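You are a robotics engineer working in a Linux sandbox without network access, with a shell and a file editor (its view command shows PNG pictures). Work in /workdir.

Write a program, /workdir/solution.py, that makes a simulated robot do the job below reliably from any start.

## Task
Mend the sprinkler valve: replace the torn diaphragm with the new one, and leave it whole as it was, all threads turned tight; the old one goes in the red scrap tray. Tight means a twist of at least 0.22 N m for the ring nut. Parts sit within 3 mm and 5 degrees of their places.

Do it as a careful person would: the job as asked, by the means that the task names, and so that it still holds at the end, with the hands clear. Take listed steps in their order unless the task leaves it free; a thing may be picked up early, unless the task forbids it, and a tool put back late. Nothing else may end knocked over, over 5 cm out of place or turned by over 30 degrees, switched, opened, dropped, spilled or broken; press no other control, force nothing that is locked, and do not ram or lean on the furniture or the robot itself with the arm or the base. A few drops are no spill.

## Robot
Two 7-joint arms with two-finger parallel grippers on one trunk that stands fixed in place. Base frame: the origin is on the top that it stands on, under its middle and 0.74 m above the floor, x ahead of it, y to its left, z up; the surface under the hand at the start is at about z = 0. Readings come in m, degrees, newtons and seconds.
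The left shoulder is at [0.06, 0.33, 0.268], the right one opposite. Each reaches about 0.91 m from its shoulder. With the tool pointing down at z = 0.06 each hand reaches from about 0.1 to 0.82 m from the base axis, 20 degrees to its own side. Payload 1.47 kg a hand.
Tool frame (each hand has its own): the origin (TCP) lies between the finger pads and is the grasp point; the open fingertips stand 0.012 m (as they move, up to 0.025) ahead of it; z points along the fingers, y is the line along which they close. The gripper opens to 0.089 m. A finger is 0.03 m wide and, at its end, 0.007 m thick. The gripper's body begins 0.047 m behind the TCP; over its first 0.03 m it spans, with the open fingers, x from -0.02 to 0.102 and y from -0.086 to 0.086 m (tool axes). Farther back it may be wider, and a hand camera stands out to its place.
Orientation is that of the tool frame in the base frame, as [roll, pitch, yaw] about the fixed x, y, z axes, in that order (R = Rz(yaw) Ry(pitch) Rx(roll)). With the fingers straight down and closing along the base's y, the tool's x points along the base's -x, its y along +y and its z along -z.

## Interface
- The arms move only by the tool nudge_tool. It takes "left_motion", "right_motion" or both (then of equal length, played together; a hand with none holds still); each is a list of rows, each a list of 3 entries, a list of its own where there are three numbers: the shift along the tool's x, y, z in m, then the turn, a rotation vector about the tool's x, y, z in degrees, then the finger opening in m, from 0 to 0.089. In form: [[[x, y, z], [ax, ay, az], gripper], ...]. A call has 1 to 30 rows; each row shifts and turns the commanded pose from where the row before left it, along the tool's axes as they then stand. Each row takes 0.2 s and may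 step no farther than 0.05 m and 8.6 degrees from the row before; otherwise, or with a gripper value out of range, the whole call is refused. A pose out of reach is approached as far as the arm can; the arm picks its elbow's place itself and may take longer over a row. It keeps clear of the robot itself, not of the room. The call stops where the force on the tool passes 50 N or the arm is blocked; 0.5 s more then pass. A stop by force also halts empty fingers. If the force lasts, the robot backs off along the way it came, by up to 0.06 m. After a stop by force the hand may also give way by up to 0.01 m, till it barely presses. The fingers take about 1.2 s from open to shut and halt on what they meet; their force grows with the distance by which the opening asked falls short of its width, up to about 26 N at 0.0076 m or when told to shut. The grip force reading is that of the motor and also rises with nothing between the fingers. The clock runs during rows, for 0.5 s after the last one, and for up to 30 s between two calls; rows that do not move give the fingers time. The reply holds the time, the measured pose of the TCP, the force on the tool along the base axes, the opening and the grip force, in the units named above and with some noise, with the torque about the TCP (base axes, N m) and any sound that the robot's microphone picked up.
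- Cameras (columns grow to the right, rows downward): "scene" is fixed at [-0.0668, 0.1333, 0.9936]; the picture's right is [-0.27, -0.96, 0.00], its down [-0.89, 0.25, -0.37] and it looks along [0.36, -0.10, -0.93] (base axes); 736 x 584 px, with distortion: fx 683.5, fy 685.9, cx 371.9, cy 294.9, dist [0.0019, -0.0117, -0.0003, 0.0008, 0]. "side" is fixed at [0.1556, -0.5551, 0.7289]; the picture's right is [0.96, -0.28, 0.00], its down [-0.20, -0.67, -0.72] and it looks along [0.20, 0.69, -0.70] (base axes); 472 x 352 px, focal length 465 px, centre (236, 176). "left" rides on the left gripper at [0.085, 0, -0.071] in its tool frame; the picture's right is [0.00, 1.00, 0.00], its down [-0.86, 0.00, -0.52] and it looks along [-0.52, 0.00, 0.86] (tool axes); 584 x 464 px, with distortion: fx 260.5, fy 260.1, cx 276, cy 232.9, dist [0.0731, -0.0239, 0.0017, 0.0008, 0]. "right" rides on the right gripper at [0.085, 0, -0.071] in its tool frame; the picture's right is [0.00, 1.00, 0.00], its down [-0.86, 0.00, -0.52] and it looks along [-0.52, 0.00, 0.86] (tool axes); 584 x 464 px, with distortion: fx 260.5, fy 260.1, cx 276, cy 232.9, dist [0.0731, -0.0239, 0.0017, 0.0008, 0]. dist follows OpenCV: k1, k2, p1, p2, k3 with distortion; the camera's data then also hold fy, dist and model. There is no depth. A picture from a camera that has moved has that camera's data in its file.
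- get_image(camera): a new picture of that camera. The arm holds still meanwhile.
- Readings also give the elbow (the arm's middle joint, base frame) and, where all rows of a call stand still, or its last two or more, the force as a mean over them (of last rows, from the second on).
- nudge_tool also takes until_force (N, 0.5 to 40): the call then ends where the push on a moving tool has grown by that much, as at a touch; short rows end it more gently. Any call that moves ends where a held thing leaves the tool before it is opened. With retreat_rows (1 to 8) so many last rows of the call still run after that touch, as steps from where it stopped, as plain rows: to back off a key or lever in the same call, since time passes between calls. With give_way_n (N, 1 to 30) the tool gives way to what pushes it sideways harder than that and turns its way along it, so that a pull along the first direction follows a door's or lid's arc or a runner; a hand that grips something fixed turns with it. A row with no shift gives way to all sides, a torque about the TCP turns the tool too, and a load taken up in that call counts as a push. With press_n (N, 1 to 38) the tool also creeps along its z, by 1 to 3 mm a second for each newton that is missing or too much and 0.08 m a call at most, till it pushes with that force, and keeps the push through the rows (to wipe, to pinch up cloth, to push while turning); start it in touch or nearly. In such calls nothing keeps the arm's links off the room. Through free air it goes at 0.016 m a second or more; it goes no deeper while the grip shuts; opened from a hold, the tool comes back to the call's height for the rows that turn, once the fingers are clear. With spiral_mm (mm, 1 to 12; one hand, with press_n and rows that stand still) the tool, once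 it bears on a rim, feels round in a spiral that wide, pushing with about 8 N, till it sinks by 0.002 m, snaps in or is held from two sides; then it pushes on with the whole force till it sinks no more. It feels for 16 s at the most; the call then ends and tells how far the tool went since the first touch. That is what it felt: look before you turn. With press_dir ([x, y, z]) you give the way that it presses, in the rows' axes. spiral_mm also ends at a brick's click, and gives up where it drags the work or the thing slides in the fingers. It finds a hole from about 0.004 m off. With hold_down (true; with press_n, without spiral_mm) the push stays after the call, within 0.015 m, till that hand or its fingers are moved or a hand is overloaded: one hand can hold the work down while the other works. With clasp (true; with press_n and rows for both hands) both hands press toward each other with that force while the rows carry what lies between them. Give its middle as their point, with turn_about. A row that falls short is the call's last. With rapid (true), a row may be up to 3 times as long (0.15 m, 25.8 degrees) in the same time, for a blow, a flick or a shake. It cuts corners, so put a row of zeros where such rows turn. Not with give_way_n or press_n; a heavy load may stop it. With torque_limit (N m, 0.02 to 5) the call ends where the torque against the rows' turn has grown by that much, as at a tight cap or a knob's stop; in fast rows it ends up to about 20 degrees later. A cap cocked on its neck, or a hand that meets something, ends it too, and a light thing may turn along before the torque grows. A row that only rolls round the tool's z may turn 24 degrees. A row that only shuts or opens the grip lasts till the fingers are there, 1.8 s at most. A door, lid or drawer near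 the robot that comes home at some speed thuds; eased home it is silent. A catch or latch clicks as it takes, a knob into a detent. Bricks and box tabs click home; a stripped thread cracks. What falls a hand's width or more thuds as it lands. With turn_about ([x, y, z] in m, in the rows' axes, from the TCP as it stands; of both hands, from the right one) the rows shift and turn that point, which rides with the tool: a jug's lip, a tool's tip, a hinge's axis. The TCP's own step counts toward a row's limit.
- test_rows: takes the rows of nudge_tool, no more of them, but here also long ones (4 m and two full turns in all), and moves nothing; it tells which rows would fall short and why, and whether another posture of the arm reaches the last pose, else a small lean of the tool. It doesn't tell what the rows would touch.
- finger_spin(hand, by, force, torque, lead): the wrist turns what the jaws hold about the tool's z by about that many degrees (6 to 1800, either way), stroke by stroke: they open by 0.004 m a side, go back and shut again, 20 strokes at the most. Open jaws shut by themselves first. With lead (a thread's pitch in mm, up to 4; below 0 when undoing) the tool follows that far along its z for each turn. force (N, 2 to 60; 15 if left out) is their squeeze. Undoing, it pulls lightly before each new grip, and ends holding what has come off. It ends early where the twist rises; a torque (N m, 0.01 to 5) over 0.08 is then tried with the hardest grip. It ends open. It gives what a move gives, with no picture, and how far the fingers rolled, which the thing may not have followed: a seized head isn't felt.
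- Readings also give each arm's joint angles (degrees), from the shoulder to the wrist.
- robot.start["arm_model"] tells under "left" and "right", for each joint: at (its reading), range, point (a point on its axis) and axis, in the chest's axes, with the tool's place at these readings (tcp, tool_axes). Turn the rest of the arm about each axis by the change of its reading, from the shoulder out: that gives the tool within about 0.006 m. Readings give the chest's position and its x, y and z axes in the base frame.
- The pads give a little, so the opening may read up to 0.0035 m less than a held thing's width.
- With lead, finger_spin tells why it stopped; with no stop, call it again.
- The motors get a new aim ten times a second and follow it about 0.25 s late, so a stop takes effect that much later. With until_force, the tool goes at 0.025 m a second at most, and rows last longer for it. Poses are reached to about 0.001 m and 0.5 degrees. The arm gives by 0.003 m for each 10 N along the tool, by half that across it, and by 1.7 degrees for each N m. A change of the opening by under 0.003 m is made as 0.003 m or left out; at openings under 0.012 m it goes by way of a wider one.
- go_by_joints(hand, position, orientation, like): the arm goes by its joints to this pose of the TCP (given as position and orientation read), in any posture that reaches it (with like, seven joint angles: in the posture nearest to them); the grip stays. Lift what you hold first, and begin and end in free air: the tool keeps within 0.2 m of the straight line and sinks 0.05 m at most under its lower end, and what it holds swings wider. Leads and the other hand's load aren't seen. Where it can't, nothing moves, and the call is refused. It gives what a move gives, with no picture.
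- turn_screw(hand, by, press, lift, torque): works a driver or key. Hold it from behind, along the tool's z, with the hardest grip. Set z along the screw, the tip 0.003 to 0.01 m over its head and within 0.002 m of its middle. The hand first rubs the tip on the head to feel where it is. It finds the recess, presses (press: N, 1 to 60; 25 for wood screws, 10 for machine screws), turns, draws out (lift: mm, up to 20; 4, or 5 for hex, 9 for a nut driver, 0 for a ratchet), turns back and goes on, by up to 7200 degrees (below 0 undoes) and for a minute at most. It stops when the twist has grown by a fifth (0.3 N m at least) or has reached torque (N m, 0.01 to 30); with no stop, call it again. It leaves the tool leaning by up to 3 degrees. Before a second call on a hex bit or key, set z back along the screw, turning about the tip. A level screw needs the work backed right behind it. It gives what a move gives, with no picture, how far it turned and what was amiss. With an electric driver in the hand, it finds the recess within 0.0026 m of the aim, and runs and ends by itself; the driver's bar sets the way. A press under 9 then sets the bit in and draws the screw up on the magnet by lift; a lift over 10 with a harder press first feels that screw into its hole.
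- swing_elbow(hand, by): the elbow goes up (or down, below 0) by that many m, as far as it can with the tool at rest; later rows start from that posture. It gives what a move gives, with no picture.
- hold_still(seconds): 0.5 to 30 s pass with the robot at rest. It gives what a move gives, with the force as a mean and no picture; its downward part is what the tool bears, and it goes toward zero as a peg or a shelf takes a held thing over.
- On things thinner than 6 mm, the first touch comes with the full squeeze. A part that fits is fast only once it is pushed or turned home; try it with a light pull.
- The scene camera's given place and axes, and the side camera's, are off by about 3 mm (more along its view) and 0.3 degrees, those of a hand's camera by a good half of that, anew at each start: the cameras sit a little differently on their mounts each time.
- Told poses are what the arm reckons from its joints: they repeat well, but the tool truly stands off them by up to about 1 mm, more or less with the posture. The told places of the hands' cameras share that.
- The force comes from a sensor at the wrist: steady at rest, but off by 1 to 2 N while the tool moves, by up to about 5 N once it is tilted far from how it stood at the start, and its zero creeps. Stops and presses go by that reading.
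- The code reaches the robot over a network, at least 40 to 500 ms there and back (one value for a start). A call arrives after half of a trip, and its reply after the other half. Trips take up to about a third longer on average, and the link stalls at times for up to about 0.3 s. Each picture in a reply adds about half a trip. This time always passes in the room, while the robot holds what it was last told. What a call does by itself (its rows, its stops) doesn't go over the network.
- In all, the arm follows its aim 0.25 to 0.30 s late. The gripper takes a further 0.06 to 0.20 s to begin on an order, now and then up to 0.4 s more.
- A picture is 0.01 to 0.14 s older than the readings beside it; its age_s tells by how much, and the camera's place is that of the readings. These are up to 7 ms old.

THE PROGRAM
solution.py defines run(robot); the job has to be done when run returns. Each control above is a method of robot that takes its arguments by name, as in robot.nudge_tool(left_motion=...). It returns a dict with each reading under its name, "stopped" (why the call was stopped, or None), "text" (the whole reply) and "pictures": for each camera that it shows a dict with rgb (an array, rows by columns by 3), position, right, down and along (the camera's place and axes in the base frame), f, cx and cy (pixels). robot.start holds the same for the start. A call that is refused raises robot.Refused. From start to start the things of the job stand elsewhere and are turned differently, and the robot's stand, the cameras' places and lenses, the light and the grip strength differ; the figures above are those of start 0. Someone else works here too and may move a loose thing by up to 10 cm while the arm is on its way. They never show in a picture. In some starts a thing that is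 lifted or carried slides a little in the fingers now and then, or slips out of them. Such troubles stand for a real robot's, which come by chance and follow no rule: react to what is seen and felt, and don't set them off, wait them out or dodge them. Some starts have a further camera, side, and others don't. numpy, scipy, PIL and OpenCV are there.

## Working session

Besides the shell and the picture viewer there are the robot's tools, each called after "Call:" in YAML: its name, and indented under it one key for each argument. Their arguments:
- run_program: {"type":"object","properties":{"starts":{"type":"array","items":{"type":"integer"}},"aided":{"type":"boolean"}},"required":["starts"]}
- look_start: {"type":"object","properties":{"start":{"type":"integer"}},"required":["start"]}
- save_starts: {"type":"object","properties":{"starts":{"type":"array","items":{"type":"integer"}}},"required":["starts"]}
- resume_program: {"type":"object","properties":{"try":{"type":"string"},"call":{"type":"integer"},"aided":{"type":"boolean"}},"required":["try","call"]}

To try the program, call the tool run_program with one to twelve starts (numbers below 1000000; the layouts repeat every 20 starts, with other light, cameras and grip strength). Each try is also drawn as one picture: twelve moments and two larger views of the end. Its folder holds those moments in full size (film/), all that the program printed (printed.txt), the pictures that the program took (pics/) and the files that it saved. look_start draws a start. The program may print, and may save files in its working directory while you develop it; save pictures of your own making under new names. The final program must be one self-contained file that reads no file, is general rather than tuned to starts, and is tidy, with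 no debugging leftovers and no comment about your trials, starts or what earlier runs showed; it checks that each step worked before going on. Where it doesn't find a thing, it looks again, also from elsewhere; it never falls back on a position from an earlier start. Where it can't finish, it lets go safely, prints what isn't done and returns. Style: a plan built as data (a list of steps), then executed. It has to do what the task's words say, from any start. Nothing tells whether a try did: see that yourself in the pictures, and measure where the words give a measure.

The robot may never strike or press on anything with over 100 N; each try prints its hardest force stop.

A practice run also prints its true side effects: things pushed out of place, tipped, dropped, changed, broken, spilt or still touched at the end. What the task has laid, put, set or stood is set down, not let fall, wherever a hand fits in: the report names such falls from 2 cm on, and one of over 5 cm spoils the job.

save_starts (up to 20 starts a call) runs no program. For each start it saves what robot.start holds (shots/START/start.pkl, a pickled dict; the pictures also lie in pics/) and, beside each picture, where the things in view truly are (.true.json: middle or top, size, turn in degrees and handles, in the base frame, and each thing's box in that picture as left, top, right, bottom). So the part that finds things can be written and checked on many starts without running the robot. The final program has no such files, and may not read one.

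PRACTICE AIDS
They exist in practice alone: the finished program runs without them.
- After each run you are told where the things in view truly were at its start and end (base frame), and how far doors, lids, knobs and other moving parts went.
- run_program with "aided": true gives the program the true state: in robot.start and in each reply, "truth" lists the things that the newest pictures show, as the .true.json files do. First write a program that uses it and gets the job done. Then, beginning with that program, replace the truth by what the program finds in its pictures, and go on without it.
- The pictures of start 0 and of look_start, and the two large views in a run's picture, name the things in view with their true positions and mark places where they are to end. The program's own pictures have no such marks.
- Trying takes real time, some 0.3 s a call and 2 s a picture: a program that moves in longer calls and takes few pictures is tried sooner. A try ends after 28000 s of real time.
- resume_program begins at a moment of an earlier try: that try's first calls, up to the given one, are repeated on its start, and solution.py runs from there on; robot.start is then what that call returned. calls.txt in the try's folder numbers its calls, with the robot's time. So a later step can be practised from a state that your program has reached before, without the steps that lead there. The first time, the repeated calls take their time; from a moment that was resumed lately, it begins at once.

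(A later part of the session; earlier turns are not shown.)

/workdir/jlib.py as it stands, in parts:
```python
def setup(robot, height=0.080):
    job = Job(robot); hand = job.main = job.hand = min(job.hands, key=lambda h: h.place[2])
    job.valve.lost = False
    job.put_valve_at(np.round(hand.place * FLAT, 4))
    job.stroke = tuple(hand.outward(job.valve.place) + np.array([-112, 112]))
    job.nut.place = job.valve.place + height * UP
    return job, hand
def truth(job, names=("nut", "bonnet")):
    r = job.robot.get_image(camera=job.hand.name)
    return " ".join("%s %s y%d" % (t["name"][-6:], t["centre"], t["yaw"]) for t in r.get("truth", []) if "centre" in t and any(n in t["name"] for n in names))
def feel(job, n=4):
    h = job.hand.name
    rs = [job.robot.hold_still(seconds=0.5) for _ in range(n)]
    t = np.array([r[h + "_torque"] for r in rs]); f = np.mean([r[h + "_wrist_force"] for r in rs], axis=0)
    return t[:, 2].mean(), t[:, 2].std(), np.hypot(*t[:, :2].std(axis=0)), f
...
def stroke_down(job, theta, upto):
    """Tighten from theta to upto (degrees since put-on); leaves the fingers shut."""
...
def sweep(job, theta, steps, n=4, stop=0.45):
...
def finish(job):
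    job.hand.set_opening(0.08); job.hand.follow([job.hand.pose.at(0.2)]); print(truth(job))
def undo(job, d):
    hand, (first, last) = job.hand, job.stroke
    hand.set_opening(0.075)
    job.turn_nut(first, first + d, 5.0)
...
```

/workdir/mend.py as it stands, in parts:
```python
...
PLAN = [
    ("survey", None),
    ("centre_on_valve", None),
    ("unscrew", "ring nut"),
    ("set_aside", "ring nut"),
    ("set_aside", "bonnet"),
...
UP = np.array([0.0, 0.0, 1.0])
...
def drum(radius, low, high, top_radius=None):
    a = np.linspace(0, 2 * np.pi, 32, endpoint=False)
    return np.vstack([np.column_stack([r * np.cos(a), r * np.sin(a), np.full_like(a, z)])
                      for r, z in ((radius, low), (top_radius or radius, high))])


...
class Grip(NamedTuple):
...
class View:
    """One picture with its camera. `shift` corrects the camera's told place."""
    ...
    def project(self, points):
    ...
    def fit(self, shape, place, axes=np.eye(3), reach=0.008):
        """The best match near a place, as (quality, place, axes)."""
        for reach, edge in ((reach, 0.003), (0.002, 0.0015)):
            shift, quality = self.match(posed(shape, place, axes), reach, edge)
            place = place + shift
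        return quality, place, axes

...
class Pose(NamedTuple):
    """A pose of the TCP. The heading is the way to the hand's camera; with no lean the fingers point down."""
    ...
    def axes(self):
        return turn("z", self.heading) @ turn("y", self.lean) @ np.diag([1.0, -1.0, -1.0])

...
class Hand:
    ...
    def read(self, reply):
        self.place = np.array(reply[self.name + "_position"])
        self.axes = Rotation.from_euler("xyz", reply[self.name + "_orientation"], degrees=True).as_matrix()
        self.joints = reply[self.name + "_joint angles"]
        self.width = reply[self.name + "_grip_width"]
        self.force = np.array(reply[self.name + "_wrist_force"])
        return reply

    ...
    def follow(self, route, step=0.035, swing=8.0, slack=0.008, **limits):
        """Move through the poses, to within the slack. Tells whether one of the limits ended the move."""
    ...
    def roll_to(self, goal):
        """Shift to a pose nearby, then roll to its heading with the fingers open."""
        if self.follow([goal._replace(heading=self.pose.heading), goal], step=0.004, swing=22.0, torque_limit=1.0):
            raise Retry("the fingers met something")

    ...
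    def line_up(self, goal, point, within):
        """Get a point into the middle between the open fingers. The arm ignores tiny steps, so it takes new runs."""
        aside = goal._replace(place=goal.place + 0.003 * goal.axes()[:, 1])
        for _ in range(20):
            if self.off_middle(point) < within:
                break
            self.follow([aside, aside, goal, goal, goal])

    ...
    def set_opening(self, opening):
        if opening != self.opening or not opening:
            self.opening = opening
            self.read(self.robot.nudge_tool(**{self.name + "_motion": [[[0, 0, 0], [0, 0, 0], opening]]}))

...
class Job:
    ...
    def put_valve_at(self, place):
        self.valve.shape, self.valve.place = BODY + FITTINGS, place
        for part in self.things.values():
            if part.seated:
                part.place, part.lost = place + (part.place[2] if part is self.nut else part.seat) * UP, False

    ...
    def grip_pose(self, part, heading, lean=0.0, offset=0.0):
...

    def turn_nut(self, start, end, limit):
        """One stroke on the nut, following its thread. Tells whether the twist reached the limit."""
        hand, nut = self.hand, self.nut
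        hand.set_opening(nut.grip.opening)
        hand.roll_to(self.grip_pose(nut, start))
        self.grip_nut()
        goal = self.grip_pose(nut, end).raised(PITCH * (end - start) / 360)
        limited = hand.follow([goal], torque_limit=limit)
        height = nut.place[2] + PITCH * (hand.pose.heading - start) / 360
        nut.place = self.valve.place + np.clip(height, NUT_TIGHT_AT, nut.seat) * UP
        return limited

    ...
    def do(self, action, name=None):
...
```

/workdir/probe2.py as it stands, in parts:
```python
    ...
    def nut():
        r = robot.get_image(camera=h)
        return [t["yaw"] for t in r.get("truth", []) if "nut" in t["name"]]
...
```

```bash
cd /workdir; for s in 264; do awk '/STEP \(.tighten/{f=1} f' runs/084_start$s/trace.txt | grep -v "^      #" | cut -c1-90 | tr '\n' '|' | sed 's/ \+/ /g; s/| tighten/\n/g; s/|tighten/\n/g; s/line_up/lu/g; s/turn_nut/tn/g; s/twist TWIST/TW/g; s/ring nut: the nut does not hold a steady twist; trying again//g' | head -8; done; awk '/STEP \(.tighten/{f=1} f' runs/084_start264/trace.txt | sed -n 1,90p | cut -c1-170
```

```text
STEP ('tighten', 'ring nut') call 184 t 380.1| lu 0.06| lu 0.05| feel_axis [230.29, 70.17, 0.0]| lu 0.04| lu 0.11| lu 0.05| lu 0.05| tn (56, -168, 'got', -108, 0.25, True, np.float64(72.6))| tn (56, 41, 'got', -14, 0.6, True, np.float64(72.48))| TW -0.24| tn (56, 41, 'got', -2, 0.6, True, np.float64(72.47))| TW -0.07| tn (56, 41, 'got', -11, 0.6, True, np.float64(72.37))| TW -0.38
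 | tn (-168, -33, 'got', 135, 1.5, False, np.float64(73.5))| lu 0.09| lu 0.06| feel_axis [230.24, 70.25, 0.0]| lu 0.03| lu 0.07| tn (56, -168, 'got', -171, 0.25, True, np.float64(72.08))| tn (56, 41, 'got', -13, 0.6, True, np.float64(72.0))| TW 0.00| tn (56, 41, 'got', -4, 0.6, True, np.float64(72.0))| TW -0.04| tn (56, 41, 'got', -10, 0.6, True, np.float64(72.0))| TW -0.06
 | tn (-168, 12, 'got', 180, 1.5, False, np.float64(73.5))| lu 0.12| lu 0.16| feel_axis [230.1, 69.93, 0.0]| lu 0.02| lu 0.05| lu 0.09| tn (56, -168, 'got', -142, 0.25, True, np.float64(72.32))| tn (56, 41, 'got', -12, 0.6, True, np.float64(72.22))| TW -0.03| tn (56, 41, 'got', -11, 0.6, True, np.float64(72.12))| TW -0.05| tn (56, 41, 'got', -13, 0.6, True, np.float64(72.01))| TW -0.37
 | tn (-168, 10, 'got', 179, 1.5, False, np.float64(73.5))| lu 0.14| lu 0.17| feel_axis [229.98, 70.15, 0.0]| lu 0.01| lu 0.12| lu 0.02| lu 0.06| lu 0.04| lu 0.10| lu 0.02| tn (56, -168, 'got', -169, 0.25, True, np.float64(72.09))| tn (56, 41, 'got', -12, 0.6, True, np.float64(72.0))| TW -0.36| tn (56, 41, 'got', -12, 0.6, True, np.float64(72.0))| TW -0.37| tn (56, 41, 'got', -13, 0.6, True, np.float64(72.0))| TW -0.38
 | tn (-168, 12, 'got', 180, 1.5, False, np.float64(73.5))| lu 0.23| lu 0.22| feel_axis [230.1, 70.07, 0.0]| lu 0.01| lu 0.02| tn (56, -168, 'got', -212, 0.25, True, np.float64(72.0))| tn (56, 41, 'got', -13, 0.6, True, np.float64(72.0))| TW 0.01| tn (56, 41, 'got', -3, 0.6, True, np.float64(72.0))| TW -0.05| tn (56, 41, 'got', -13, 0.6, True, np.float64(72.0))| TW 0.01
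 | tn (-168, 12, 'got', 180, 1.5, False, np.float64(73.5))| lu 0.20| lu 0.13| feel_axis [230.14, 70.54, 0.0]| lu 0.03| lu 0.03| tn (56, -168, 'got', -203, 0.25, True, np.float64(72.0))| tn (56, 41, 'got', -1, 0.6, True, np.float64(72.0))| TW -0.34| tn (56, 41, 'got', -2, 0.6, True, np.float64(72.0))| TW -0.23| tn (56, 41, 'got', -2, 0.6, True, np.float64(72.0))| TW -0.06
 | tn (-168, 12, 'got', 180, 1.5, False, np.float64(73.5))| lu 0.22| lu 0.01| feel_axis [230.05, 70.02, 0.0]| lu 0.11| lu 0.07| tn (56, -168, 'got', -92, 0.25, True, np.float64(72.73))| tn (56, 41, 'got', -12, 0.6, True, np.float64(72.63))| TW -0.17| tn (56, 41, 'got', -15, 0.6, False, np.float64(72.51))| TW 0.01| tn (56, 41, 'got', -1, 0.6, True, np.float64(72.5))| TW -0.19
 | tn (-168, -48, 'got', 120, 1.5, False, np.float64(73.5))| lu 0.15| lu 0.05| feel_axis [230.21, 70.03, 0.0]| lu 0.09| lu 0.09| lu 0.11| lu 0.07| lu 0.04| lu 0.07| lu 0.01| tn (56, -168, 'got', 0, 0.25, True, np.float64(73.5))| tn (56, 41, 'got', -1, 0.6, True, np.float64(73.49))| TW -0.21| tn (56, 41, 'got', -1, 0.6, True, np.float64(73.48))| TW -0.18| tn (56, 41, 'got', -15, 0.6, False, np.float64(73.36))| TW 0.04
STEP ('tighten', 'ring nut') call 184 t 380.1
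      #185 t381 l 1r  p[0.2306, 0.0696, 0.0996] w0.0747 F[-0.3, -0.1, -0.1] Tz0.00 j4,7 [159, -5]  
      #186 t383 l 3r {'torque_limit': 1.0} p[0.2308, 0.0699, 0.0996] w0.0747 F[-0.3, -0.1, 0.0] Tz0.00 j4,7 [159, -29]  
      #187 t384 l 1r {'until_force': 6} p[0.2308, 0.07, 0.0996] w0.0747 F[-0.3, 0.0, 0.0] Tz0.00 j4,7 [159, -29]  
      #188 t386 l 5r  p[0.2299, 0.0705, 0.0996] w0.0747 F[-0.2, 0.1, -0.2] Tz0.00 j4,7 [159, -29]  
    line_up 0.06
      #189 t388 l 1r  p[0.2302, 0.0705, 0.0998] w0.0589 F[-0.4, 0.2, 0.2] Tz0.01 j4,7 [159, -29]  
      #190 t389 l 1r  p[0.2302, 0.0705, 0.0997] w0.0747 F[-0.4, 0.0, -0.2] Tz0.01 j4,7 [159, -29]  
      #191 t391 l 6r {'torque_limit': 1.0} p[0.2303, 0.0702, 0.0993] w0.0747 F[-0.5, -0.1, -0.1] Tz-0.01 j4,7 [159, -113]  
      #192 t392 l 1r {'until_force': 6} p[0.2302, 0.0702, 0.0993] w0.0747 F[-0.4, 0.0, -0.1] Tz-0.02 j4,7 [159, -113]  
    line_up 0.05
      #193 t394 l 1r  p[0.2302, 0.0701, 0.0996] w0.0589 F[-0.3, 0.0, 0.2] Tz-0.03 j4,7 [159, -113]  
      #194 t395 l 1r  p[0.2302, 0.0701, 0.0996] w0.0747 F[-0.3, 0.0, 0.0] Tz-0.01 j4,7 [159, -113]  
    feel_axis [230.29, 70.17, 0.0]
      #195 t397 l 6r {'torque_limit': 1.0} p[0.23, 0.0704, 0.1196] w0.0747 F[-0.2, -0.2, 0.0] Tz-0.01 j4,7 [158, -113]  
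      #196 t399 l 5r  p[0.2299, 0.0705, 0.1198] w0.0747 F[-0.4, 0.0, -0.1] Tz0.00 j4,7 [158, -113]  
      #197 t400 l 5r  p[0.2299, 0.0698, 0.1197] w0.0747 F[-0.4, -0.1, 0.0] Tz0.01 j4,7 [158, -113]  
      #198 t402 l 5r  p[0.2297, 0.0703, 0.1197] w0.0747 F[-0.2, -0.2, -0.2] Tz0.00 j4,7 [158, -113]  
      #199 t404 l 5r  p[0.2298, 0.07, 0.1196] w0.0747 F[-0.4, -0.1, 0.0] Tz0.00 j4,7 [158, -114]  
      #200 t406 l 5r  p[0.2309, 0.07, 0.1196] w0.0747 F[-0.4, 0.1, -0.2] Tz0.00 j4,7 [158, -114]  
      #201 t407 l 5r  p[0.2305, 0.07, 0.1196] w0.0747 F[-0.3, 0.0, -0.2] Tz0.00 j4,7 [158, -113]  
      #202 t409 l 5r  p[0.2306, 0.0702, 0.1196] w0.0747 F[-0.4, -0.2, -0.1] Tz0.00 j4,7 [158, -113]  
    line_up 0.04
      #203 t411 l 1r  p[0.2305, 0.0703, 0.1195] w0.0336 F[-0.3, -0.1, 0.0] Tz0.00 j4,7 [158, -113]  
      #204 t412 l 1r  p[0.2305, 0.0703, 0.1194] w0.0752 F[-0.3, -0.2, -0.1] Tz0.00 j4,7 [158, -113]  
      #205 t414 l 5r  p[0.2304, 0.0706, 0.1193] w0.0752 F[-0.6, -0.1, -0.1] Tz-0.01 j4,7 [158, -113]  
      #206 t416 l 5r  p[0.2303, 0.0706, 0.1192] w0.0752 F[-0.5, -0.2, 0.1] Tz0.00 j4,7 [158, -113]  
      #207 t418 l 5r  p[0.2305, 0.0701, 0.1192] w0.0752 F[-0.5, 0.0, -0.2] Tz0.00 j4,7 [158, -114]  
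      #208 t419 l 5r  p[0.2306, 0.0702, 0.1201] w0.0752 F[-0.5, -0.2, -0.3] Tz0.00 j4,7 [158, -114]  
    line_up 0.11
      #209 t421 l 1r  p[0.2301, 0.07, 0.1201] w0.0336 F[0.6, 0.4, 0.4] Tz0.00 j4,7 [158, -113]  
      #210 t423 l 1r  p[0.2298, 0.0699, 0.12] w0.0752 F[-0.4, 0.0, -0.3] Tz-0.01 j4,7 [158, -113]  
      #211 t425 l 5r  p[0.2297, 0.0703, 0.1201] w0.0752 F[-0.4, 0.1, -0.2] Tz-0.01 j4,7 [158, -113]  
      #212 t426 l 5r  p[0.2298, 0.0697, 0.1193] w0.0752 F[-0.3, 0.0, -0.2] Tz-0.01 j4,7 [158, -113]  
      #213 t428 l 5r  p[0.2299, 0.0699, 0.1194] w0.0752 F[-0.2, -0.2, -0.3] Tz-0.01 j4,7 [158, -113]  
      #214 t430 l 5r  p[0.2303, 0.0702, 0.1194] w0.0752 F[-0.3, 0.1, -0.3] Tz0.00 j4,7 [158, -114]  
    line_up 0.05
      #215 t432 l 1r  p[0.2302, 0.0702, 0.1194] w0.0336 F[-0.2, 0.1, -0.2] Tz-0.01 j4,7 [158, -114]  
      #216 t433 l 1r  p[0.2302, 0.0702, 0.1193] w0.0747 F[-0.3, 0.2, -0.1] Tz-0.01 j4,7 [158, -114]  
      #217 t435 l 6r {'torque_limit': 1.0} p[0.2304, 0.0699, 0.12] w0.0747 F[0.2, -0.1, 0.0] Tz0.00 j4,7 [158, -30]  
    line_up 0.05
      #218 t437 l 1r  p[0.2301, 0.0704, 0.1195] w0.0336 F[-0.3, 0.0, 0.0] Tz0.00 j4,7 [158, -30]  
      #219 t439 l 1r  p[0.2301, 0.0704, 0.1194] w0.0743 F[-0.3, 0.0, -0.2] Tz0.01 j4,7 [158, -30]  
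      #220 t442 l 12r {'torque_limit': 1.0} p[0.2308, 0.0705, 0.0993] w0.0743 F[-0.2, 0.0, 0.0] Tz-0.01 j4,7 [158, 94]  
      #221 t444 l 1r  p[0.2306, 0.0706, 0.0995] w0.0589 F[-0.5, 0.2, 0.3] Tz-0.01 j4,7 [158, 93]  
      #222 t448 l 28r {'torque_limit': 0.25} p[0.2304, 0.0695, 0.0988] w0.0589 F[-0.2, -0.1, 0.4] Tz-0.18 j4,7 [159, -5] stopped in row 15 (left hand): the torque grew by
    turn_nut (56, -168, 'got', -108, 0.25, True, np.float64(72.6))
      #223 t449 l 1r  p[0.2304, 0.0695, 0.0987] w0.0752 F[-0.2, -0.1, 0.0] Tz0.01 j4,7 [159, -5]  
      #224 t451 l 6r {'torque_limit': 1.0} p[0.2305, 0.0698, 0.0992] w0.0752 F[-0.2, 0.0, -0.1] Tz-0.01 j4,7 [158, 94]  
      #225 t453 l 1r  p[0.2301, 0.07, 0.099] w0.0589 F[-3.7, 0.7, 1.2] Tz0.01 j4,7 [158, 94]  
      #226 t455 l 2r {'torque_limit': 0.6} p[0.2305, 0.0702, 0.0987] w0.0589 F[0.3, 0.9, 0.2] Tz-0.15 j4,7 [158, 82] stopped in row 2 (left hand): the torque grew by the 
    turn_nut (56, 41, 'got', -14, 0.6, True, np.float64(72.48))
      #227 t456 r 0r {'seconds': 0.5} p[0.2796, -0.4998, 0.4001] w0.0888 F[0.6, 0.5, -0.3] Tz0.00 j4,7 [120, -67]  
      #228 t457 r 0r {'seconds': 0.5} p[0.2796, -0.4998, 0.4001] w0.0888 F[0.7, 0.6, -0.4] Tz0.00 j4,7 [120, -67]  
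      #229 t458 r 0r {'seconds': 0.5} p[0.2796, -0.4998, 0.4001] w0.0888 F[0.6, 0.5, -0.2] Tz0.00 j4,7 [120, -67]  
      #230 t459 r 0r {'seconds': 0.5} p[0.2795, -0.4998, 0.4001] w0.0888 F[0.7, 0.4, -0.4] Tz0.01 j4,7 [120, -67]  
    twist TWIST -0.24
      #231 t461 l 1r  p[0.2305, 0.0703, 0.0988] w0.0752 F[-0.4, 0.0, -0.2] Tz-0.01 j4,7 [158, 82]  
      #232 t462 l 2r {'torque_limit': 1.0} p[0.2305, 0.0704, 0.0986] w0.0752 F[-0.4, 0.5, 0.1] Tz-0.01 j4,7 [158, 94]  
      #233 t464 l 1r  p[0.2304, 0.0703, 0.0987] w0.0589 F[-0.6, 0.0, 0.2] Tz-0.02 j4,7 [158, 94]  
      #234 t465 l 2r {'torque_limit': 0.6} p[0.2305, 0.0704, 0.0988] w0.0589 F[-1.5, -1.9, 0.0] Tz-0.07 j4,7 [158, 92] stopped in row 2 (left hand): the torque grew by th
    turn_nut (56, 41, 'got', -2, 0.6, True, np.float64(72.47))
      #235 t466 r 0r {'seconds': 0.5} p[0.2796, -0.4998, 0.4001] w0.0888 F[0.4, 0.5, -0.2] Tz0.00 j4,7 [120, -67]  
      #236 t467 r 0r {'seconds': 0.5} p[0.2796, -0.4998, 0.4001] w0.0888 F[0.5, 0.6, -0.3] Tz0.01 j4,7 [120, -67]  
      #237 t468 r 0r {'seconds': 0.5} p[0.2796, -0.4998, 0.4001] w0.0888 F[0.7, 0.5, -0.2] Tz0.01 j4,7 [120, -67]  
      #238 t470 r 0r {'seconds': 0.5} p[0.2796, -0.4998, 0.4] w0.0888 F[0.9, 0.4, -0.3] Tz0.01 j4,7 [120, -67]  
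    twist TWIST -0.07
      #239 t471 l 1r  p[0.2305, 0.0705, 0.0986] w0.0747 F[-0.4, 0.0, -0.1] Tz0.00 j4,7 [158, 92]  
      #240 t473 l 2r {'torque_limit': 1.0} p[0.2306, 0.0706, 0.0987] w0.0747 F[-0.6, 0.1, -0.1] Tz0.00 j4,7 [158, 94]  
      #241 t475 l 1r  p[0.2308, 0.071, 0.0988] w0.0589 F[-0.4, 0.2, 0.0] Tz-0.01 j4,7 [158, 94]  
      #242 t476 l 2r {'torque_limit': 0.6} p[0.2315, 0.0713, 0.0989] w0.0589 F[-2.1, -0.9, 0.5] Tz-0.40 j4,7 [158, 83] stopped in row 2 (left hand): the torque grew by th
    turn_nut (56, 41, 'got', -11, 0.6, True, np.float64(72.37))
      #243 t477 r 0r {'seconds': 0.5} p[0.2795, -0.4998, 0.4001] w0.0888 F[0.4, 0.2, -0.2] Tz0.00 j4,7 [120, -67]  
      #244 t478 r 0r {'seconds': 0.5} p[0.2795, -0.4998, 0.4001] w0.0888 F[0.6, 0.3, 0.1] Tz0.01 j4,7 [120, -67]  
      #245 t480 r 0r {'seconds': 0.5} p[0.2795, -0.4998, 0.4001] w0.0888 F[0.6, 0.2, -0.1] Tz0.01 j4,7 [120, -67]  
      #246 t481 r 0r {'seconds': 0.5} p[0.2795, -0.4998, 0.4001] w0.0888 F[0.5, 0.3, -0.1] Tz0.00 j4,7 [120, -67]  
    twist TWIST -0.38
tighten ring nut: the nut does not hold a steady twist; trying again
      #247 t482 l 1r  p[0.2318, 0.0725, 0.0988] w0.0752 F[-0.7, 0.0, -0.3] Tz0.00 j4,7 [158, 84]  
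      #248 t485 l 11r {'torque_limit': 1.0} p[0.2318, 0.0723, 0.0983] w0.0752 F[-0.4, 0.0, -0.1] Tz-0.01 j4,7 [159, -114]  
      #249 t487 l 1r  p[0.2322, 0.0707, 0.0992] w0.0589 F[2.0, -6.0, -0.1] Tz-0.07 j4,7 [159, -114]  
      #250 t491 l 17r {'torque_limit': 1.5} p[0.2286, 0.0711, 0.1002] w0.0589 F[-10.5, -1.4, 2.9] Tz-0.06 j4,7 [159, 13]  
    turn_nut (-168, -33, 'got', 135, 1.5, False, np.float64(73.5))
      #251 t493 l 1r  p[0.2286, 0.071, 0.1002] w0.0752 F[-0.6, 0.0, -0.3] Tz0.00 j4,7 [159, 14]  
      #252 t494 l 4r {'torque_limit': 1.0} p[0.2314, 0.0721, 0.1] w0.0752 F[-0.7, 0.0, -0.4] Tz-0.02 j4,7 [159, -29]  
      #253 t495 l 1r {'until_force': 6} p[0.2312, 0.0708, 0.1003] w0.0752 F[-0.8, -0.1, -0.1] Tz-0.02 j4,7 [159, -29]  
      #254 t497 l 5r  p[0.2306, 0.0701, 0.0999] w0.0752 F[-0.4, 0.1, -0.1] Tz0.00 j4,7 [159, -29]  
      #255 t499 l 5r  p[0.2306, 0.0704, 0.0998] w0.0752 F[-0.6, 0.0, -0.3] Tz0.00 j4,7 [159, -29]  
      #256 t501 l 5r  p[0.2302, 0.0703, 0.0998] w0.0752 F[-0.6, 0.0, -0.2] Tz-0.01 j4,7 [158, -29]  
    line_up 0.09
```

```bash
cd /workdir && cat probe2.py | head -50; cat > body.py <<'EOF'
def run(robot):
    job, hand = setup(robot)
    job.put_valve_at(np.array([0.23007, 0.07044, 0.0]))
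    job.nut.place = job.valve.place + 0.080 * UP
    theta = stroke_down(job, 0, 780)
    for tips in (0.0045, 0.009, 0.013, 0.0015, 0.011):
        job.nut.grips = (Grip(tips, 0.0587, 0.075),)
        print("tips", tips)
        theta = stroke_down(job, theta, 800)
        theta = sweep(job, theta, [20] * 3 + [10] * 3 + [4], 4)
        print(hand.place, hand.width, truth(job))
        undo(job, theta - 780); theta = 780
    finish(job)
EOF
cat mend.py jlib.py body.py > solution.py
```

```text
import numpy as np
def run(robot):
    s = robot.start
    h = min(("left", "right"), key=lambda n: s[n + "_position"][2])
    def nut():
        r = robot.get_image(camera=h)
        return [t["yaw"] for t in r.get("truth", []) if "nut" in t["name"]]
    def go(dz, roll, w):
        return robot.nudge_tool(**{h + "_motion": [[[0, 0, dz], [0, 0, roll], w]]})
    def twist(tag):
        rs = [robot.hold_still(seconds=0.5) for _ in range(5)]
        t = np.array([r[h + "_torque"][2] for r in rs]); r = rs[-1]
        print(tag, "twist %.2f sd %.2f yaw %.1f z %.4f w %.4f gf %.1f" % (t.mean(), t.std(), r[h + "_orientation"][2], r[h + "_position"][2], r[h + "_grip_width"], r[h + "_gripper_force"]), r[h + "_wrist_force"], nut())
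    for w in (0.057, 0.053, 0.0):
        go(0, 0, 0.075); go(0, 0, w); twist("open %.3f" % w)
    for i in range(10):
        go(0, 0, 0.075); go(0, 4, 0.075); go(0, 0, 0.0); twist("roll %d" % (4 * i + 4))
    go(0, 0, 0.075); go(0, -20, 0.075); go(0, -20, 0.075)
    for dz in (-0.003, -0.003, 0.009):
        go(0, 0, 0.075); go(dz, 0, 0.075); go(0, 0, 0.0); twist("dz %.3f" % dz)
    go(0, 0, 0.08)
```

Call:
resume_program:
  try: "055_start248"
  call: 167
  aided: true

```text
start 248: the program ran to its end; ended at 652 s after 248 calls; force stops 0; side effects: none; picture: runs/085_start248/film.png
truly, at the start (base frame, m): new diaphragm middle [0.231, -0.328, 0.014], turned -93.0 degrees; valve bonnet middle [0.23, 0.07, 0.107], turned -90.0 degrees; ring nut middle [0.23, 0.07, 0.082], turned -90.0 degrees; red scrap tray top [0.258, -0.146, 0.004], turned -6.0 degrees; leaflet middle [0.485, 0.102, 0.133], turned -99.0 degrees; red scrap tray middle [0.258, -0.146, 0.013], turned -6.0 degrees
truly, at the end (base frame, m): valve bonnet middle [0.23, 0.07, 0.107], turned -91.0 degrees; ring nut middle [0.23, 0.07, 0.083], turned -112.0 degrees; torn diaphragm middle [0.26, -0.146, 0.018], turned -89.0 degrees; red scrap tray top [0.258, -0.146, 0.004], turned -6.0 degrees; leaflet middle [0.485, 0.102, 0.133], turned -99.0 degrees; red scrap tray middle [0.258, -0.146, 0.013], turned -6.0 degrees
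tips 0.0045
820:-0.01~0.01/0.01  840:0.03~0.01/0.13  860:-0.02~0.03/0.04  870:-0.01~0.02/0.03  880:0.00~0.02/0.04  890:0.01~0.02/0.02  894:-0.00~0.02/0.03
[0.2302 0.0702 0.0987] 0.0587 bonnet [0.23, 0.07, 0.107] y-91 ng nut [0.23, 0.07, 0.082] y134
tips 0.009
820:-0.04~0.01/0.01  840:-0.04~0.01/0.00  860:0.02~0.00/0.01  870:-0.03~0.03/0.02  880:-0.04~0.01/0.01  890:-0.04~0.01/0.01  894:0.00~0.01/0.01
[0.2301 0.0703 0.1037] 0.0587 bonnet [0.23, 0.07, 0.107] y-91 ng nut [0.23, 0.07, 0.082] y134
tips 0.013
820:0.02~0.00/0.01  840:0.02~0.00/0.01  860:0.03~0.01/0.01  870:0.02~0.00/0.02  880:0.03~0.00/0.01  890:-0.01~0.01/0.01  894:0.02~0.01/0.02
[0.2301 0.0704 0.1073] 0.0587 bonnet [0.23, 0.07, 0.107] y-91 ng nut [0.23, 0.07, 0.082] y135
tips 0.0015
820:0.00~0.02/0.02  840:-0.01~0.02/0.10  860:-0.02~0.01/0.03  870:-0.04~0.01/0.03  880:-0.05~0.02/0.04  890:0.01~0.02/0.04  894:0.02~0.02/0.02
[0.2303 0.0703 0.0969] 0.0587 bonnet [0.23, 0.07, 0.107] y-91 ng nut [0.23, 0.07, 0.082] y134
tips 0.011
820:0.02~0.00/0.01  840:0.03~0.00/0.01  860:0.00~0.01/0.01  870:0.02~0.01/0.02  880:0.02~0.01/0.01  890:0.02~0.01/0.02  894:0.04~0.00/0.01
[0.2304 0.0701 0.1064] 0.0587 bonnet [0.23, 0.07, 0.107] y-91 ng nut [0.23, 0.07, 0.082] y134
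bonnet [0.23, 0.07, 0.107] y-91 ng nut [0.23, 0.07, 0.083] y-112
```

```bash
cd /workdir
cat > body.py <<'EOF'
def run(robot):
    job = Job(robot); job.under = {}
    for step in PLAN[:5]:
        job.do(*step)
    job.do("insert", "ring nut")
    hand = job.hand
    print(truth(job))
    theta = stroke_down(job, 0, 780)
    theta = stroke_down(job, theta, 800)
    theta = sweep(job, theta, [20] * 3 + [10] * 3 + [5] * 20, 4)
    print(truth(job))
    finish(job)
EOF
cat mend.py jlib.py body.py > solution.py
```

```text
(no output)
```

Call:
run_program:
  starts: [248]
  aided: true

```text
start 248: the program ran to its end; ended at 302 s after 170 calls; force stops 0; side effects: none; picture: runs/086_start248/film.png
truly, at the start (base frame, m): new diaphragm middle [0.231, -0.328, 0.014], turned -93.0 degrees; valve bonnet middle [0.23, 0.07, 0.107], turned -90.0 degrees; ring nut middle [0.23, 0.07, 0.082], turned -90.0 degrees; red scrap tray top [0.258, -0.146, 0.004], turned -6.0 degrees; leaflet middle [0.485, 0.102, 0.133], turned -99.0 degrees; red scrap tray middle [0.258, -0.146, 0.013], turned -6.0 degrees
truly, at the end (base frame, m): new diaphragm middle [0.231, -0.328, 0.014], turned -93.0 degrees; valve spring middle [0.23, 0.07, 0.087], turned -90.0 degrees; valve bonnet middle [0.337, 0.259, 0.032], turned -90.0 degrees; ring nut middle [0.23, 0.07, 0.082], turned 130.0 degrees; torn diaphragm middle [0.23, 0.07, 0.084], turned -90.0 degrees; red scrap tray top [0.258, -0.146, 0.004], turned -6.0 degrees; leaflet middle [0.485, 0.102, 0.133], turned -99.0 degrees; red scrap tray middle [0.258, -0.146, 0.013], turned -6.0 degrees
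bonnet [0.337, 0.259, 0.032] y-90 ng nut [0.23, 0.07, 0.089] y-50
820:0.04~0.01/0.02  840:0.03~0.00/0.01  860:0.03~0.00/0.01  870:0.04~0.00/0.01  880:0.12~0.04/0.08  890:0.26~0.03/0.03  895:0.32~0.02/0.01  900:0.34~0.03/0.01  905:0.51~0.02/0.01
bonnet [0.337, 0.259, 0.032] y-90 ng nut [0.23, 0.07, 0.082] y130
bonnet [0.337, 0.259, 0.032] y-90 ng nut [0.23, 0.07, 0.082] y130
```

```bash
cd /workdir
grep -n "STEP" runs/084_start264/trace.txt | head -4
cat >> jlib.py <<'EOF'
import pickle
SHOTS = []
def shoot(job, tag, centre, headings=None):
    hand = job.hand
    hand.set_opening(0.075)
    res = []
    for heading in headings or (job.stroke[0], job.stroke[0] + 90, job.stroke[0] + 180):
        goal = Pose(np.array([*centre, 0.128]), heading)
        hand.roll_to(goal); hand.follow([goal])
        for i in range(2):
            r = job.robot.get_image(camera=hand.name); SHOTS.append((tag, round(heading), r["pictures"][hand.name]))
    pickle.dump(SHOTS, open("views.pkl", "wb"))
EOF
cat > body.py <<'EOF'
def run(robot):
    job, hand = setup(robot, 0.0735)
    job.stroke = (-168, 56)
    job.put_valve_at(np.array([0.23029, 0.07017, 0.0]))
    untouched = robot.start["clock"] < 200
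    shoot(job, "a", (0.2303, 0.0702))
    if not untouched:
        theta = stroke_down(job, 780, 800)
        theta = sweep(job, theta, [20] * 3 + [10] * 3 + [4], 3)
        shoot(job, "b", (0.2303, 0.0702))
    finish(job)
EOF
cat mend.py jlib.py body.py > solution.py
```

```text
1:STEP ('survey', None) call 0 t 0
13:STEP ('centre_on_valve', None) call 5 t 14.6
43:STEP ('unscrew', 'ring nut') call 31 t 60.1
78:STEP ('set_aside', 'ring nut') call 60 t 135.6
```

Call:
resume_program:
  try: "084_start264"
  call: 219
  aided: true

```text
start 264: the program ran to its end; ended at 506 s after 61 calls; force stops 0; side effects: none; picture: runs/087_start264/film.png
truly, at the start (base frame, m): new diaphragm middle [0.143, 0.032, 0.014], turned -53.0 degrees; valve bonnet middle [0.23, 0.07, 0.107], turned -90.0 degrees; ring nut middle [0.23, 0.07, 0.082], turned -90.0 degrees; red scrap tray top [0.171, -0.208, 0.004], turned 108.0 degrees; leaflet middle [0.451, -0.006, 0.133], turned -108.0 degrees; red scrap tray middle [0.171, -0.208, 0.013], turned 108.0 degrees
truly, at the end (base frame, m): new diaphragm middle [0.23, 0.07, 0.084], turned -53.0 degrees; valve bonnet middle [0.23, 0.07, 0.107], turned -90.0 degrees; ring nut middle [0.23, 0.07, 0.082], turned 135.0 degrees; torn diaphragm middle [0.171, -0.208, 0.018], turned -89.0 degrees; red scrap tray top [0.171, -0.209, 0.004], turned 108.0 degrees; leaflet middle [0.451, -0.006, 0.133], turned -108.0 degrees; red scrap tray middle [0.171, -0.209, 0.013], turned 108.0 degrees
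820:-0.03~0.02/0.07  840:0.01~0.01/0.16  860:-0.02~0.00/0.01  870:0.02~0.00/0.01  880:-0.01~0.02/0.01  890:0.31~0.01/0.01  894:-0.00~0.03/0.01
bonnet [0.23, 0.07, 0.107] y-90 ng nut [0.23, 0.07, 0.082] y135
```

Call:
resume_program:
  try: "084_start264"
  call: 31
  aided: true

```text
start 264: the program ran to its end; ended at 75 s after 16 calls; force stops 0; side effects: none; picture: runs/088_start264/film.png
truly, at the start (base frame, m): new diaphragm middle [0.143, 0.032, 0.014], turned -53.0 degrees; valve bonnet middle [0.23, 0.07, 0.107], turned -90.0 degrees; ring nut middle [0.23, 0.07, 0.082], turned -90.0 degrees; red scrap tray top [0.171, -0.208, 0.004], turned 108.0 degrees; leaflet middle [0.451, -0.006, 0.133], turned -108.0 degrees; red scrap tray middle [0.171, -0.208, 0.013], turned 108.0 degrees
truly, at the end (base frame, m): new diaphragm middle [0.143, 0.032, 0.014], turned -53.0 degrees; valve bonnet middle [0.23, 0.07, 0.107], turned -90.0 degrees; ring nut middle [0.23, 0.07, 0.082], turned -90.0 degrees; red scrap tray top [0.171, -0.208, 0.004], turned 108.0 degrees; leaflet middle [0.451, -0.006, 0.133], turned -108.0 degrees; red scrap tray middle [0.171, -0.208, 0.013], turned 108.0 degrees
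bonnet [0.23, 0.07, 0.107] y-90 ng nut [0.23, 0.07, 0.082] y-90
```

```bash
cd /workdir && cat > t52.py <<'EOF'
import pickle, numpy as np, cv2, sys
from mend import *
GREEN = [("any", drum(0.029, -0.003, 0.0165)), ("green", drum(0.0165, 0.0165, 0.026)), ("green", drum(0.0165, 0.026, 0.032, 0.0115)), ("dark", drum(0.0115, 0.032, 0.0595))]
def load(r):
    return pickle.load(open(f"runs/{r}/views.pkl", "rb"))
def fits(out, centre):
    res = {}
    for tag, h, p in out:
        v = View(p)
        a = v.fit(GREEN, np.array([*centre, 0.075]))
        res.setdefault(tag, {}).setdefault(h, []).append(a[1][:2] * 1000)
    return {t: {h: np.mean(x, axis=0) for h, x in d.items()} for t, d in res.items()}
if __name__ == "__main__":
    centre = [float(x) for x in sys.argv[1].split(",")]
    ref = fits(load(sys.argv[2]), centre)["a"]
    for r in sys.argv[3:]:
        for tag, d in fits(load(r), centre).items():
            A, b = [], []
            for h in d:
                u = np.array([-np.sin(np.radians(h)), np.cos(np.radians(h))]); A.append(u); b.append(u @ (d[h] - ref[h]))
            print(r, tag, {h: np.round(d[h] - ref[h], 2).tolist() for h in d}, "lateral", np.round(b, 2), "=>", np.round(np.linalg.lstsq(np.array(A), np.array(b), rcond=None)[0], 2))
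    rows = []
    for r in sys.argv[2:4]:
        row = []
        for tag, h, p in load(r)[:6:2]:
            c = View(p).project(np.array([*centre, 0.095]))
            row.append(cv2.warpAffine(p["rgb"], np.float32([[2.5, 0, 240 - 2.5 * c[0]], [0, 2.5, 220 - 2.5 * c[1]]]), (480, 400), flags=cv2.INTER_CUBIC))
        rows.append(np.hstack(row))
    cv2.imwrite("tmp/m1.png", np.vstack(rows)[..., ::-1])
EOF
python3 t52.py 0.23,0.07 088_start264 087_start264
```

```text
087_start264 a {-168: [0.13, -0.0], -78: [0.31, -0.36], 12: [0.05, -0.09]} lateral [ 0.03  0.23 -0.09] => [ 0.23 -0.01]
087_start264 b {-168: [0.1, 0.15], -78: [0.2, -0.1], 12: [-0.28, -0.08]} lateral [-0.12  0.17 -0.02] => [0.16 0.09]
```

View /workdir/tmp/m1.png

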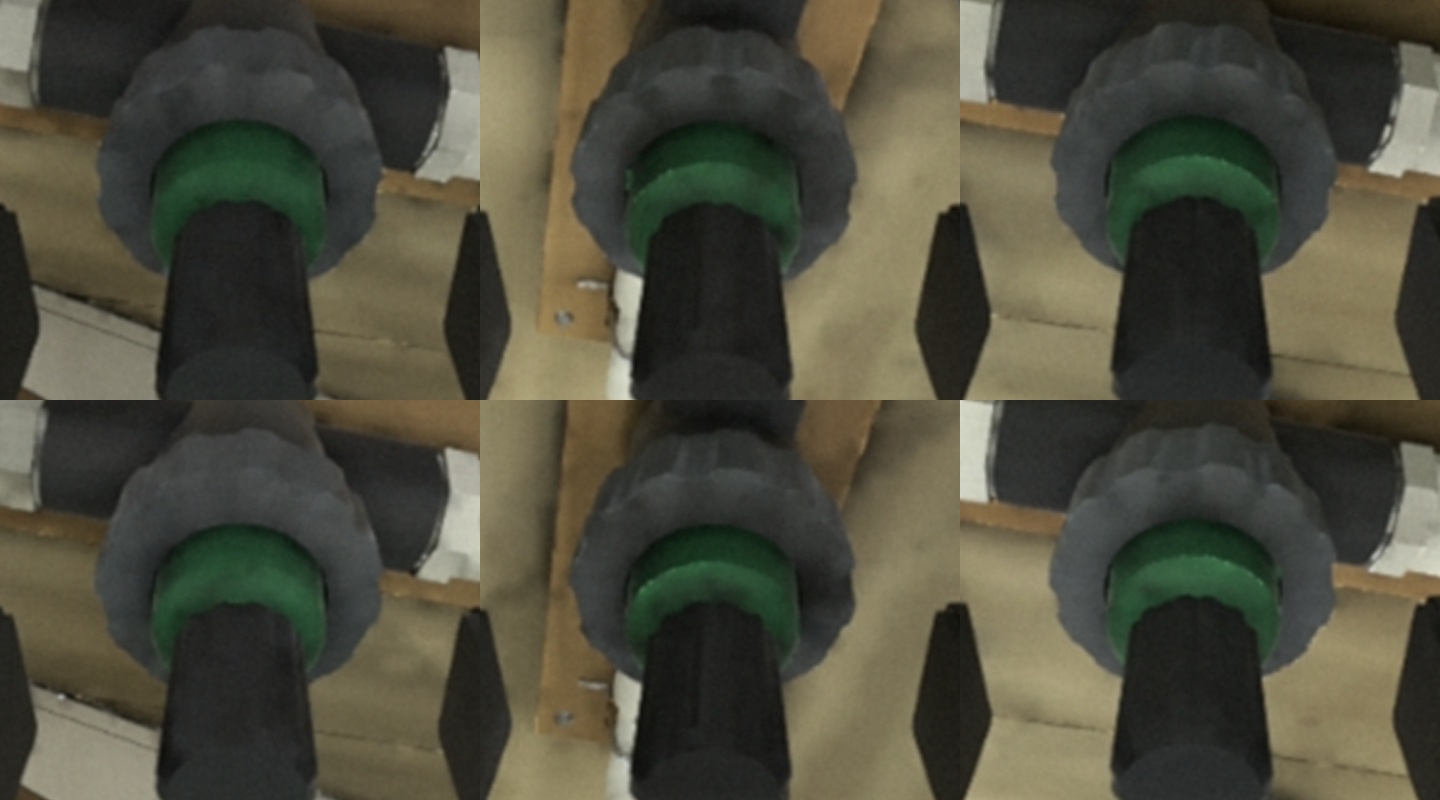

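```bash
cd /workdir
cat > body.py <<'EOF'
def run(robot):
    job, hand = setup(robot, 0.0735)
    job.stroke = (-168, 56)
    job.put_valve_at(np.array([0.23015, 0.07017, 0.0]))
    def profile(goal, waist):
        across = goal.axes()[:, 1]; out = []
        for d in (0, 1.2, 2.4, 3.6, 1.2, 0, -1.2, -2.4, -3.6, -1.2, 0):
            hand.follow([goal._replace(place=goal.place + d / 1000 * across)])
            m, sd, xy, f = feel(job, 2)
            hand.read(robot.hold_still(seconds=0.5))
            out.append("%.2f:F%.1f,%.1f/%.2f" % (1000 * (hand.place - waist) @ hand.axes[:, 1], f @ across, f[2], xy))
        print("  ".join(out))
    for heading in (-78, -168):
        hand.set_opening(0.075)
        waist = job.valve.place + 0.098 * UP
        goal = Pose(waist + 0.0215 * UP, heading)
        hand.roll_to(goal); hand.set_opening(0.0)
        print("bonnet", heading); profile(goal, waist)
        hand.set_opening(0.075)
        goal = job.grip_pose(job.nut, heading)
        hand.roll_to(goal); hand.set_opening(0.0)
        print("nut", heading); profile(goal, job.nut.place + 0.012 * UP)
    finish(job)
EOF
cat mend.py jlib.py body.py > solution.py
```

```text
(no output)
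```

Call:
resume_program:
  try: "084_start264"
  call: 219
  aided: true

```text
start 264: the program ran to its end; ended at 661 s after 191 calls; force stops 0; side effects: none; picture: runs/089_start264/film.png
truly, at the start (base frame, m): new diaphragm middle [0.143, 0.032, 0.014], turned -53.0 degrees; valve bonnet middle [0.23, 0.07, 0.107], turned -90.0 degrees; ring nut middle [0.23, 0.07, 0.082], turned -90.0 degrees; red scrap tray top [0.171, -0.208, 0.004], turned 108.0 degrees; leaflet middle [0.451, -0.006, 0.133], turned -108.0 degrees; red scrap tray middle [0.171, -0.208, 0.013], turned 108.0 degrees
truly, at the end (base frame, m): valve bonnet middle [0.23, 0.07, 0.107], turned -90.0 degrees; ring nut middle [0.23, 0.07, 0.083], turned -111.0 degrees; torn diaphragm middle [0.171, -0.208, 0.018], turned -89.0 degrees; red scrap tray top [0.171, -0.209, 0.004], turned 108.0 degrees; leaflet middle [0.451, -0.006, 0.133], turned -108.0 degrees; red scrap tray middle [0.171, -0.209, 0.013], turned 108.0 degrees
bonnet -78
-0.27:F0.3,-0.2/0.01  0.64:F0.1,-0.2/0.01  0.81:F-4.0,-0.3/0.00  0.93:F-6.3,-0.3/0.01  0.69:F-1.1,-0.3/0.01  -0.39:F0.6,-0.1/0.01  -0.49:F2.9,0.8/0.01  -0.51:F7.0,1.6/0.01  -0.61:F8.8,0.9/0.01  -0.49:F3.8,0.7/0.00  -0.43:F1.0,0.0/0.01
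nut -78
-0.20:F0.6,0.2/0.01  -0.10:F-2.0,1.8/0.01  -0.10:F-6.0,1.4/0.01  -0.13:F-10.3,1.0/0.01  -0.13:F-3.8,2.1/0.11  -0.10:F1.6,4.7/0.03  -0.20:F4.4,0.9/0.10  -0.17:F7.2,2.5/0.02  -0.25:F11.2,2.7/0.02  -0.15:F4.6,1.1/0.01  -0.15:F0.5,0.0/0.01
bonnet -168
0.62:F0.1,-0.2/0.01  0.62:F0.2,-0.2/0.01  0.85:F-2.6,-0.5/0.01  0.83:F-4.5,-0.7/0.01  0.69:F-1.1,-0.6/0.00  0.19:F0.5,-0.5/0.00  -0.73:F2.4,0.2/0.01  -0.79:F4.2,1.1/0.01  -0.85:F7.7,3.0/0.01  -0.73:F1.3,-0.5/0.01  -0.63:F0.2,-0.3/0.01
nut -168
-0.07:F0.0,-0.1/0.00  -0.07:F-1.3,1.4/0.00  -0.09:F-4.3,0.8/0.28  -0.07:F-10.1,-0.5/0.48  -0.11:F-1.5,1.7/0.20  -0.06:F-2.0,0.6/0.11  -0.11:F6.2,1.3/0.03  -0.16:F5.1,-0.5/0.09  -0.13:F8.2,0.2/0.11  -0.20:F7.3,2.8/0.15  -0.08:F0.6,1.1/0.03
bonnet [0.23, 0.07, 0.107] y-90 ng nut [0.23, 0.07, 0.083] y-111
```

```bash
cd /workdir
for s in 262 263 264 265 268; do grep "STEP ('tighten" runs/084_start$s/trace.txt; grep "centre_on_valve (" runs/084_start$s/trace.txt; done
cat >> jlib.py <<'EOF'
def centre3(job, offset=(0, 0), within=0.0001):
    hand, opening = job.hand, 0.075
    hand.set_opening(opening)
    middle = job.valve.place + 0.098 * UP
    headings = (job.stroke[0], job.stroke[0] + 90); log = []
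    for heading in headings:
        goal = Pose(middle + 0.0215 * UP, heading); across = goal.axes()[:, 1]
        hand.roll_to(goal); hand.line_up(goal, middle, 0.0003)
        hand.set_opening(0.0)
        ends = []
        for side in (1, -1):
            hand.follow([goal._replace(place=goal.place + side * 0.003 * across)] * 3)
            ends.append((hand.place - middle) @ hand.axes[:, 1]); log.append("%.2f@%.0f" % (1000 * ends[-1], hand.force @ across))
        hand.follow([goal])
        middle = middle + np.mean(ends) * across
        hand.set_opening(opening)
    log.append(str(np.round(1000 * middle[:2], 2)))
    middle = middle + np.array([*offset, 0])
    for heading in headings[::-1]:
        goal = Pose(middle + 0.0215 * UP, heading)
        hand.roll_to(goal)
        for n in range(8):
            hand.line_up(goal, middle, within)
            before = hand.place
            hand.set_opening(0.0)
            miss = (hand.place - middle) @ hand.axes[:, 1]; closed = hand.place
            hand.set_opening(opening)
            if abs(miss) < within: break
        log.append("n%d %.2f j%.1f/%.1f" % (n, 1000 * miss, 1000 * (closed - before) @ hand.axes[:, 0], 1000 * (hand.place - closed) @ hand.axes[:, 0]))
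    print(" ".join(log), end=" | ")
EOF
cat > body.py <<'EOF'
def run(robot):
    job, hand = setup(robot, 0.0735)
    theta = 780
    for i in range(8):
        centre3(job)
        theta = stroke_down(job, theta, 860)
        theta = sweep(job, theta, [10] * 3 + [4], 3)
        undo(job, theta - 780); theta = 780
    finish(job)
EOF
cat mend.py jlib.py body.py > solution.py
```

```text
STEP ('tighten', 'ring nut') call 216 t 399.8
    centre_on_valve ('left', [0.3807, 0.12, 0.0], 'cam', [0.1, -0.7, 0.0], [-145.0, 79.0])
STEP ('tighten', 'ring nut') call 331 t 403.0
    centre_on_valve ('left', [0.2302, 0.1199, 0.0], 'cam', [0.2, -0.3, 0.0], [-163.0, 61.0])
STEP ('tighten', 'ring nut') call 184 t 380.1
    centre_on_valve ('left', [0.23, 0.0703, 0.0], 'cam', [-3.3, 0.5, 0.0], [-168.0, 56.0])
STEP ('tighten', 'ring nut') call 212 t 412.5
    centre_on_valve ('left', [0.38, 0.1199, 0.0], 'cam', [1.1, -1.0, 0.0], [-146.0, 78.0])
STEP ('tighten', 'ring nut') call 230 t 469.1
    centre_on_valve ('left', [0.2297, 0.0703, 0.0], 'cam', [1.8, -0.3, 0.0], [-169.0, 55.0])
```

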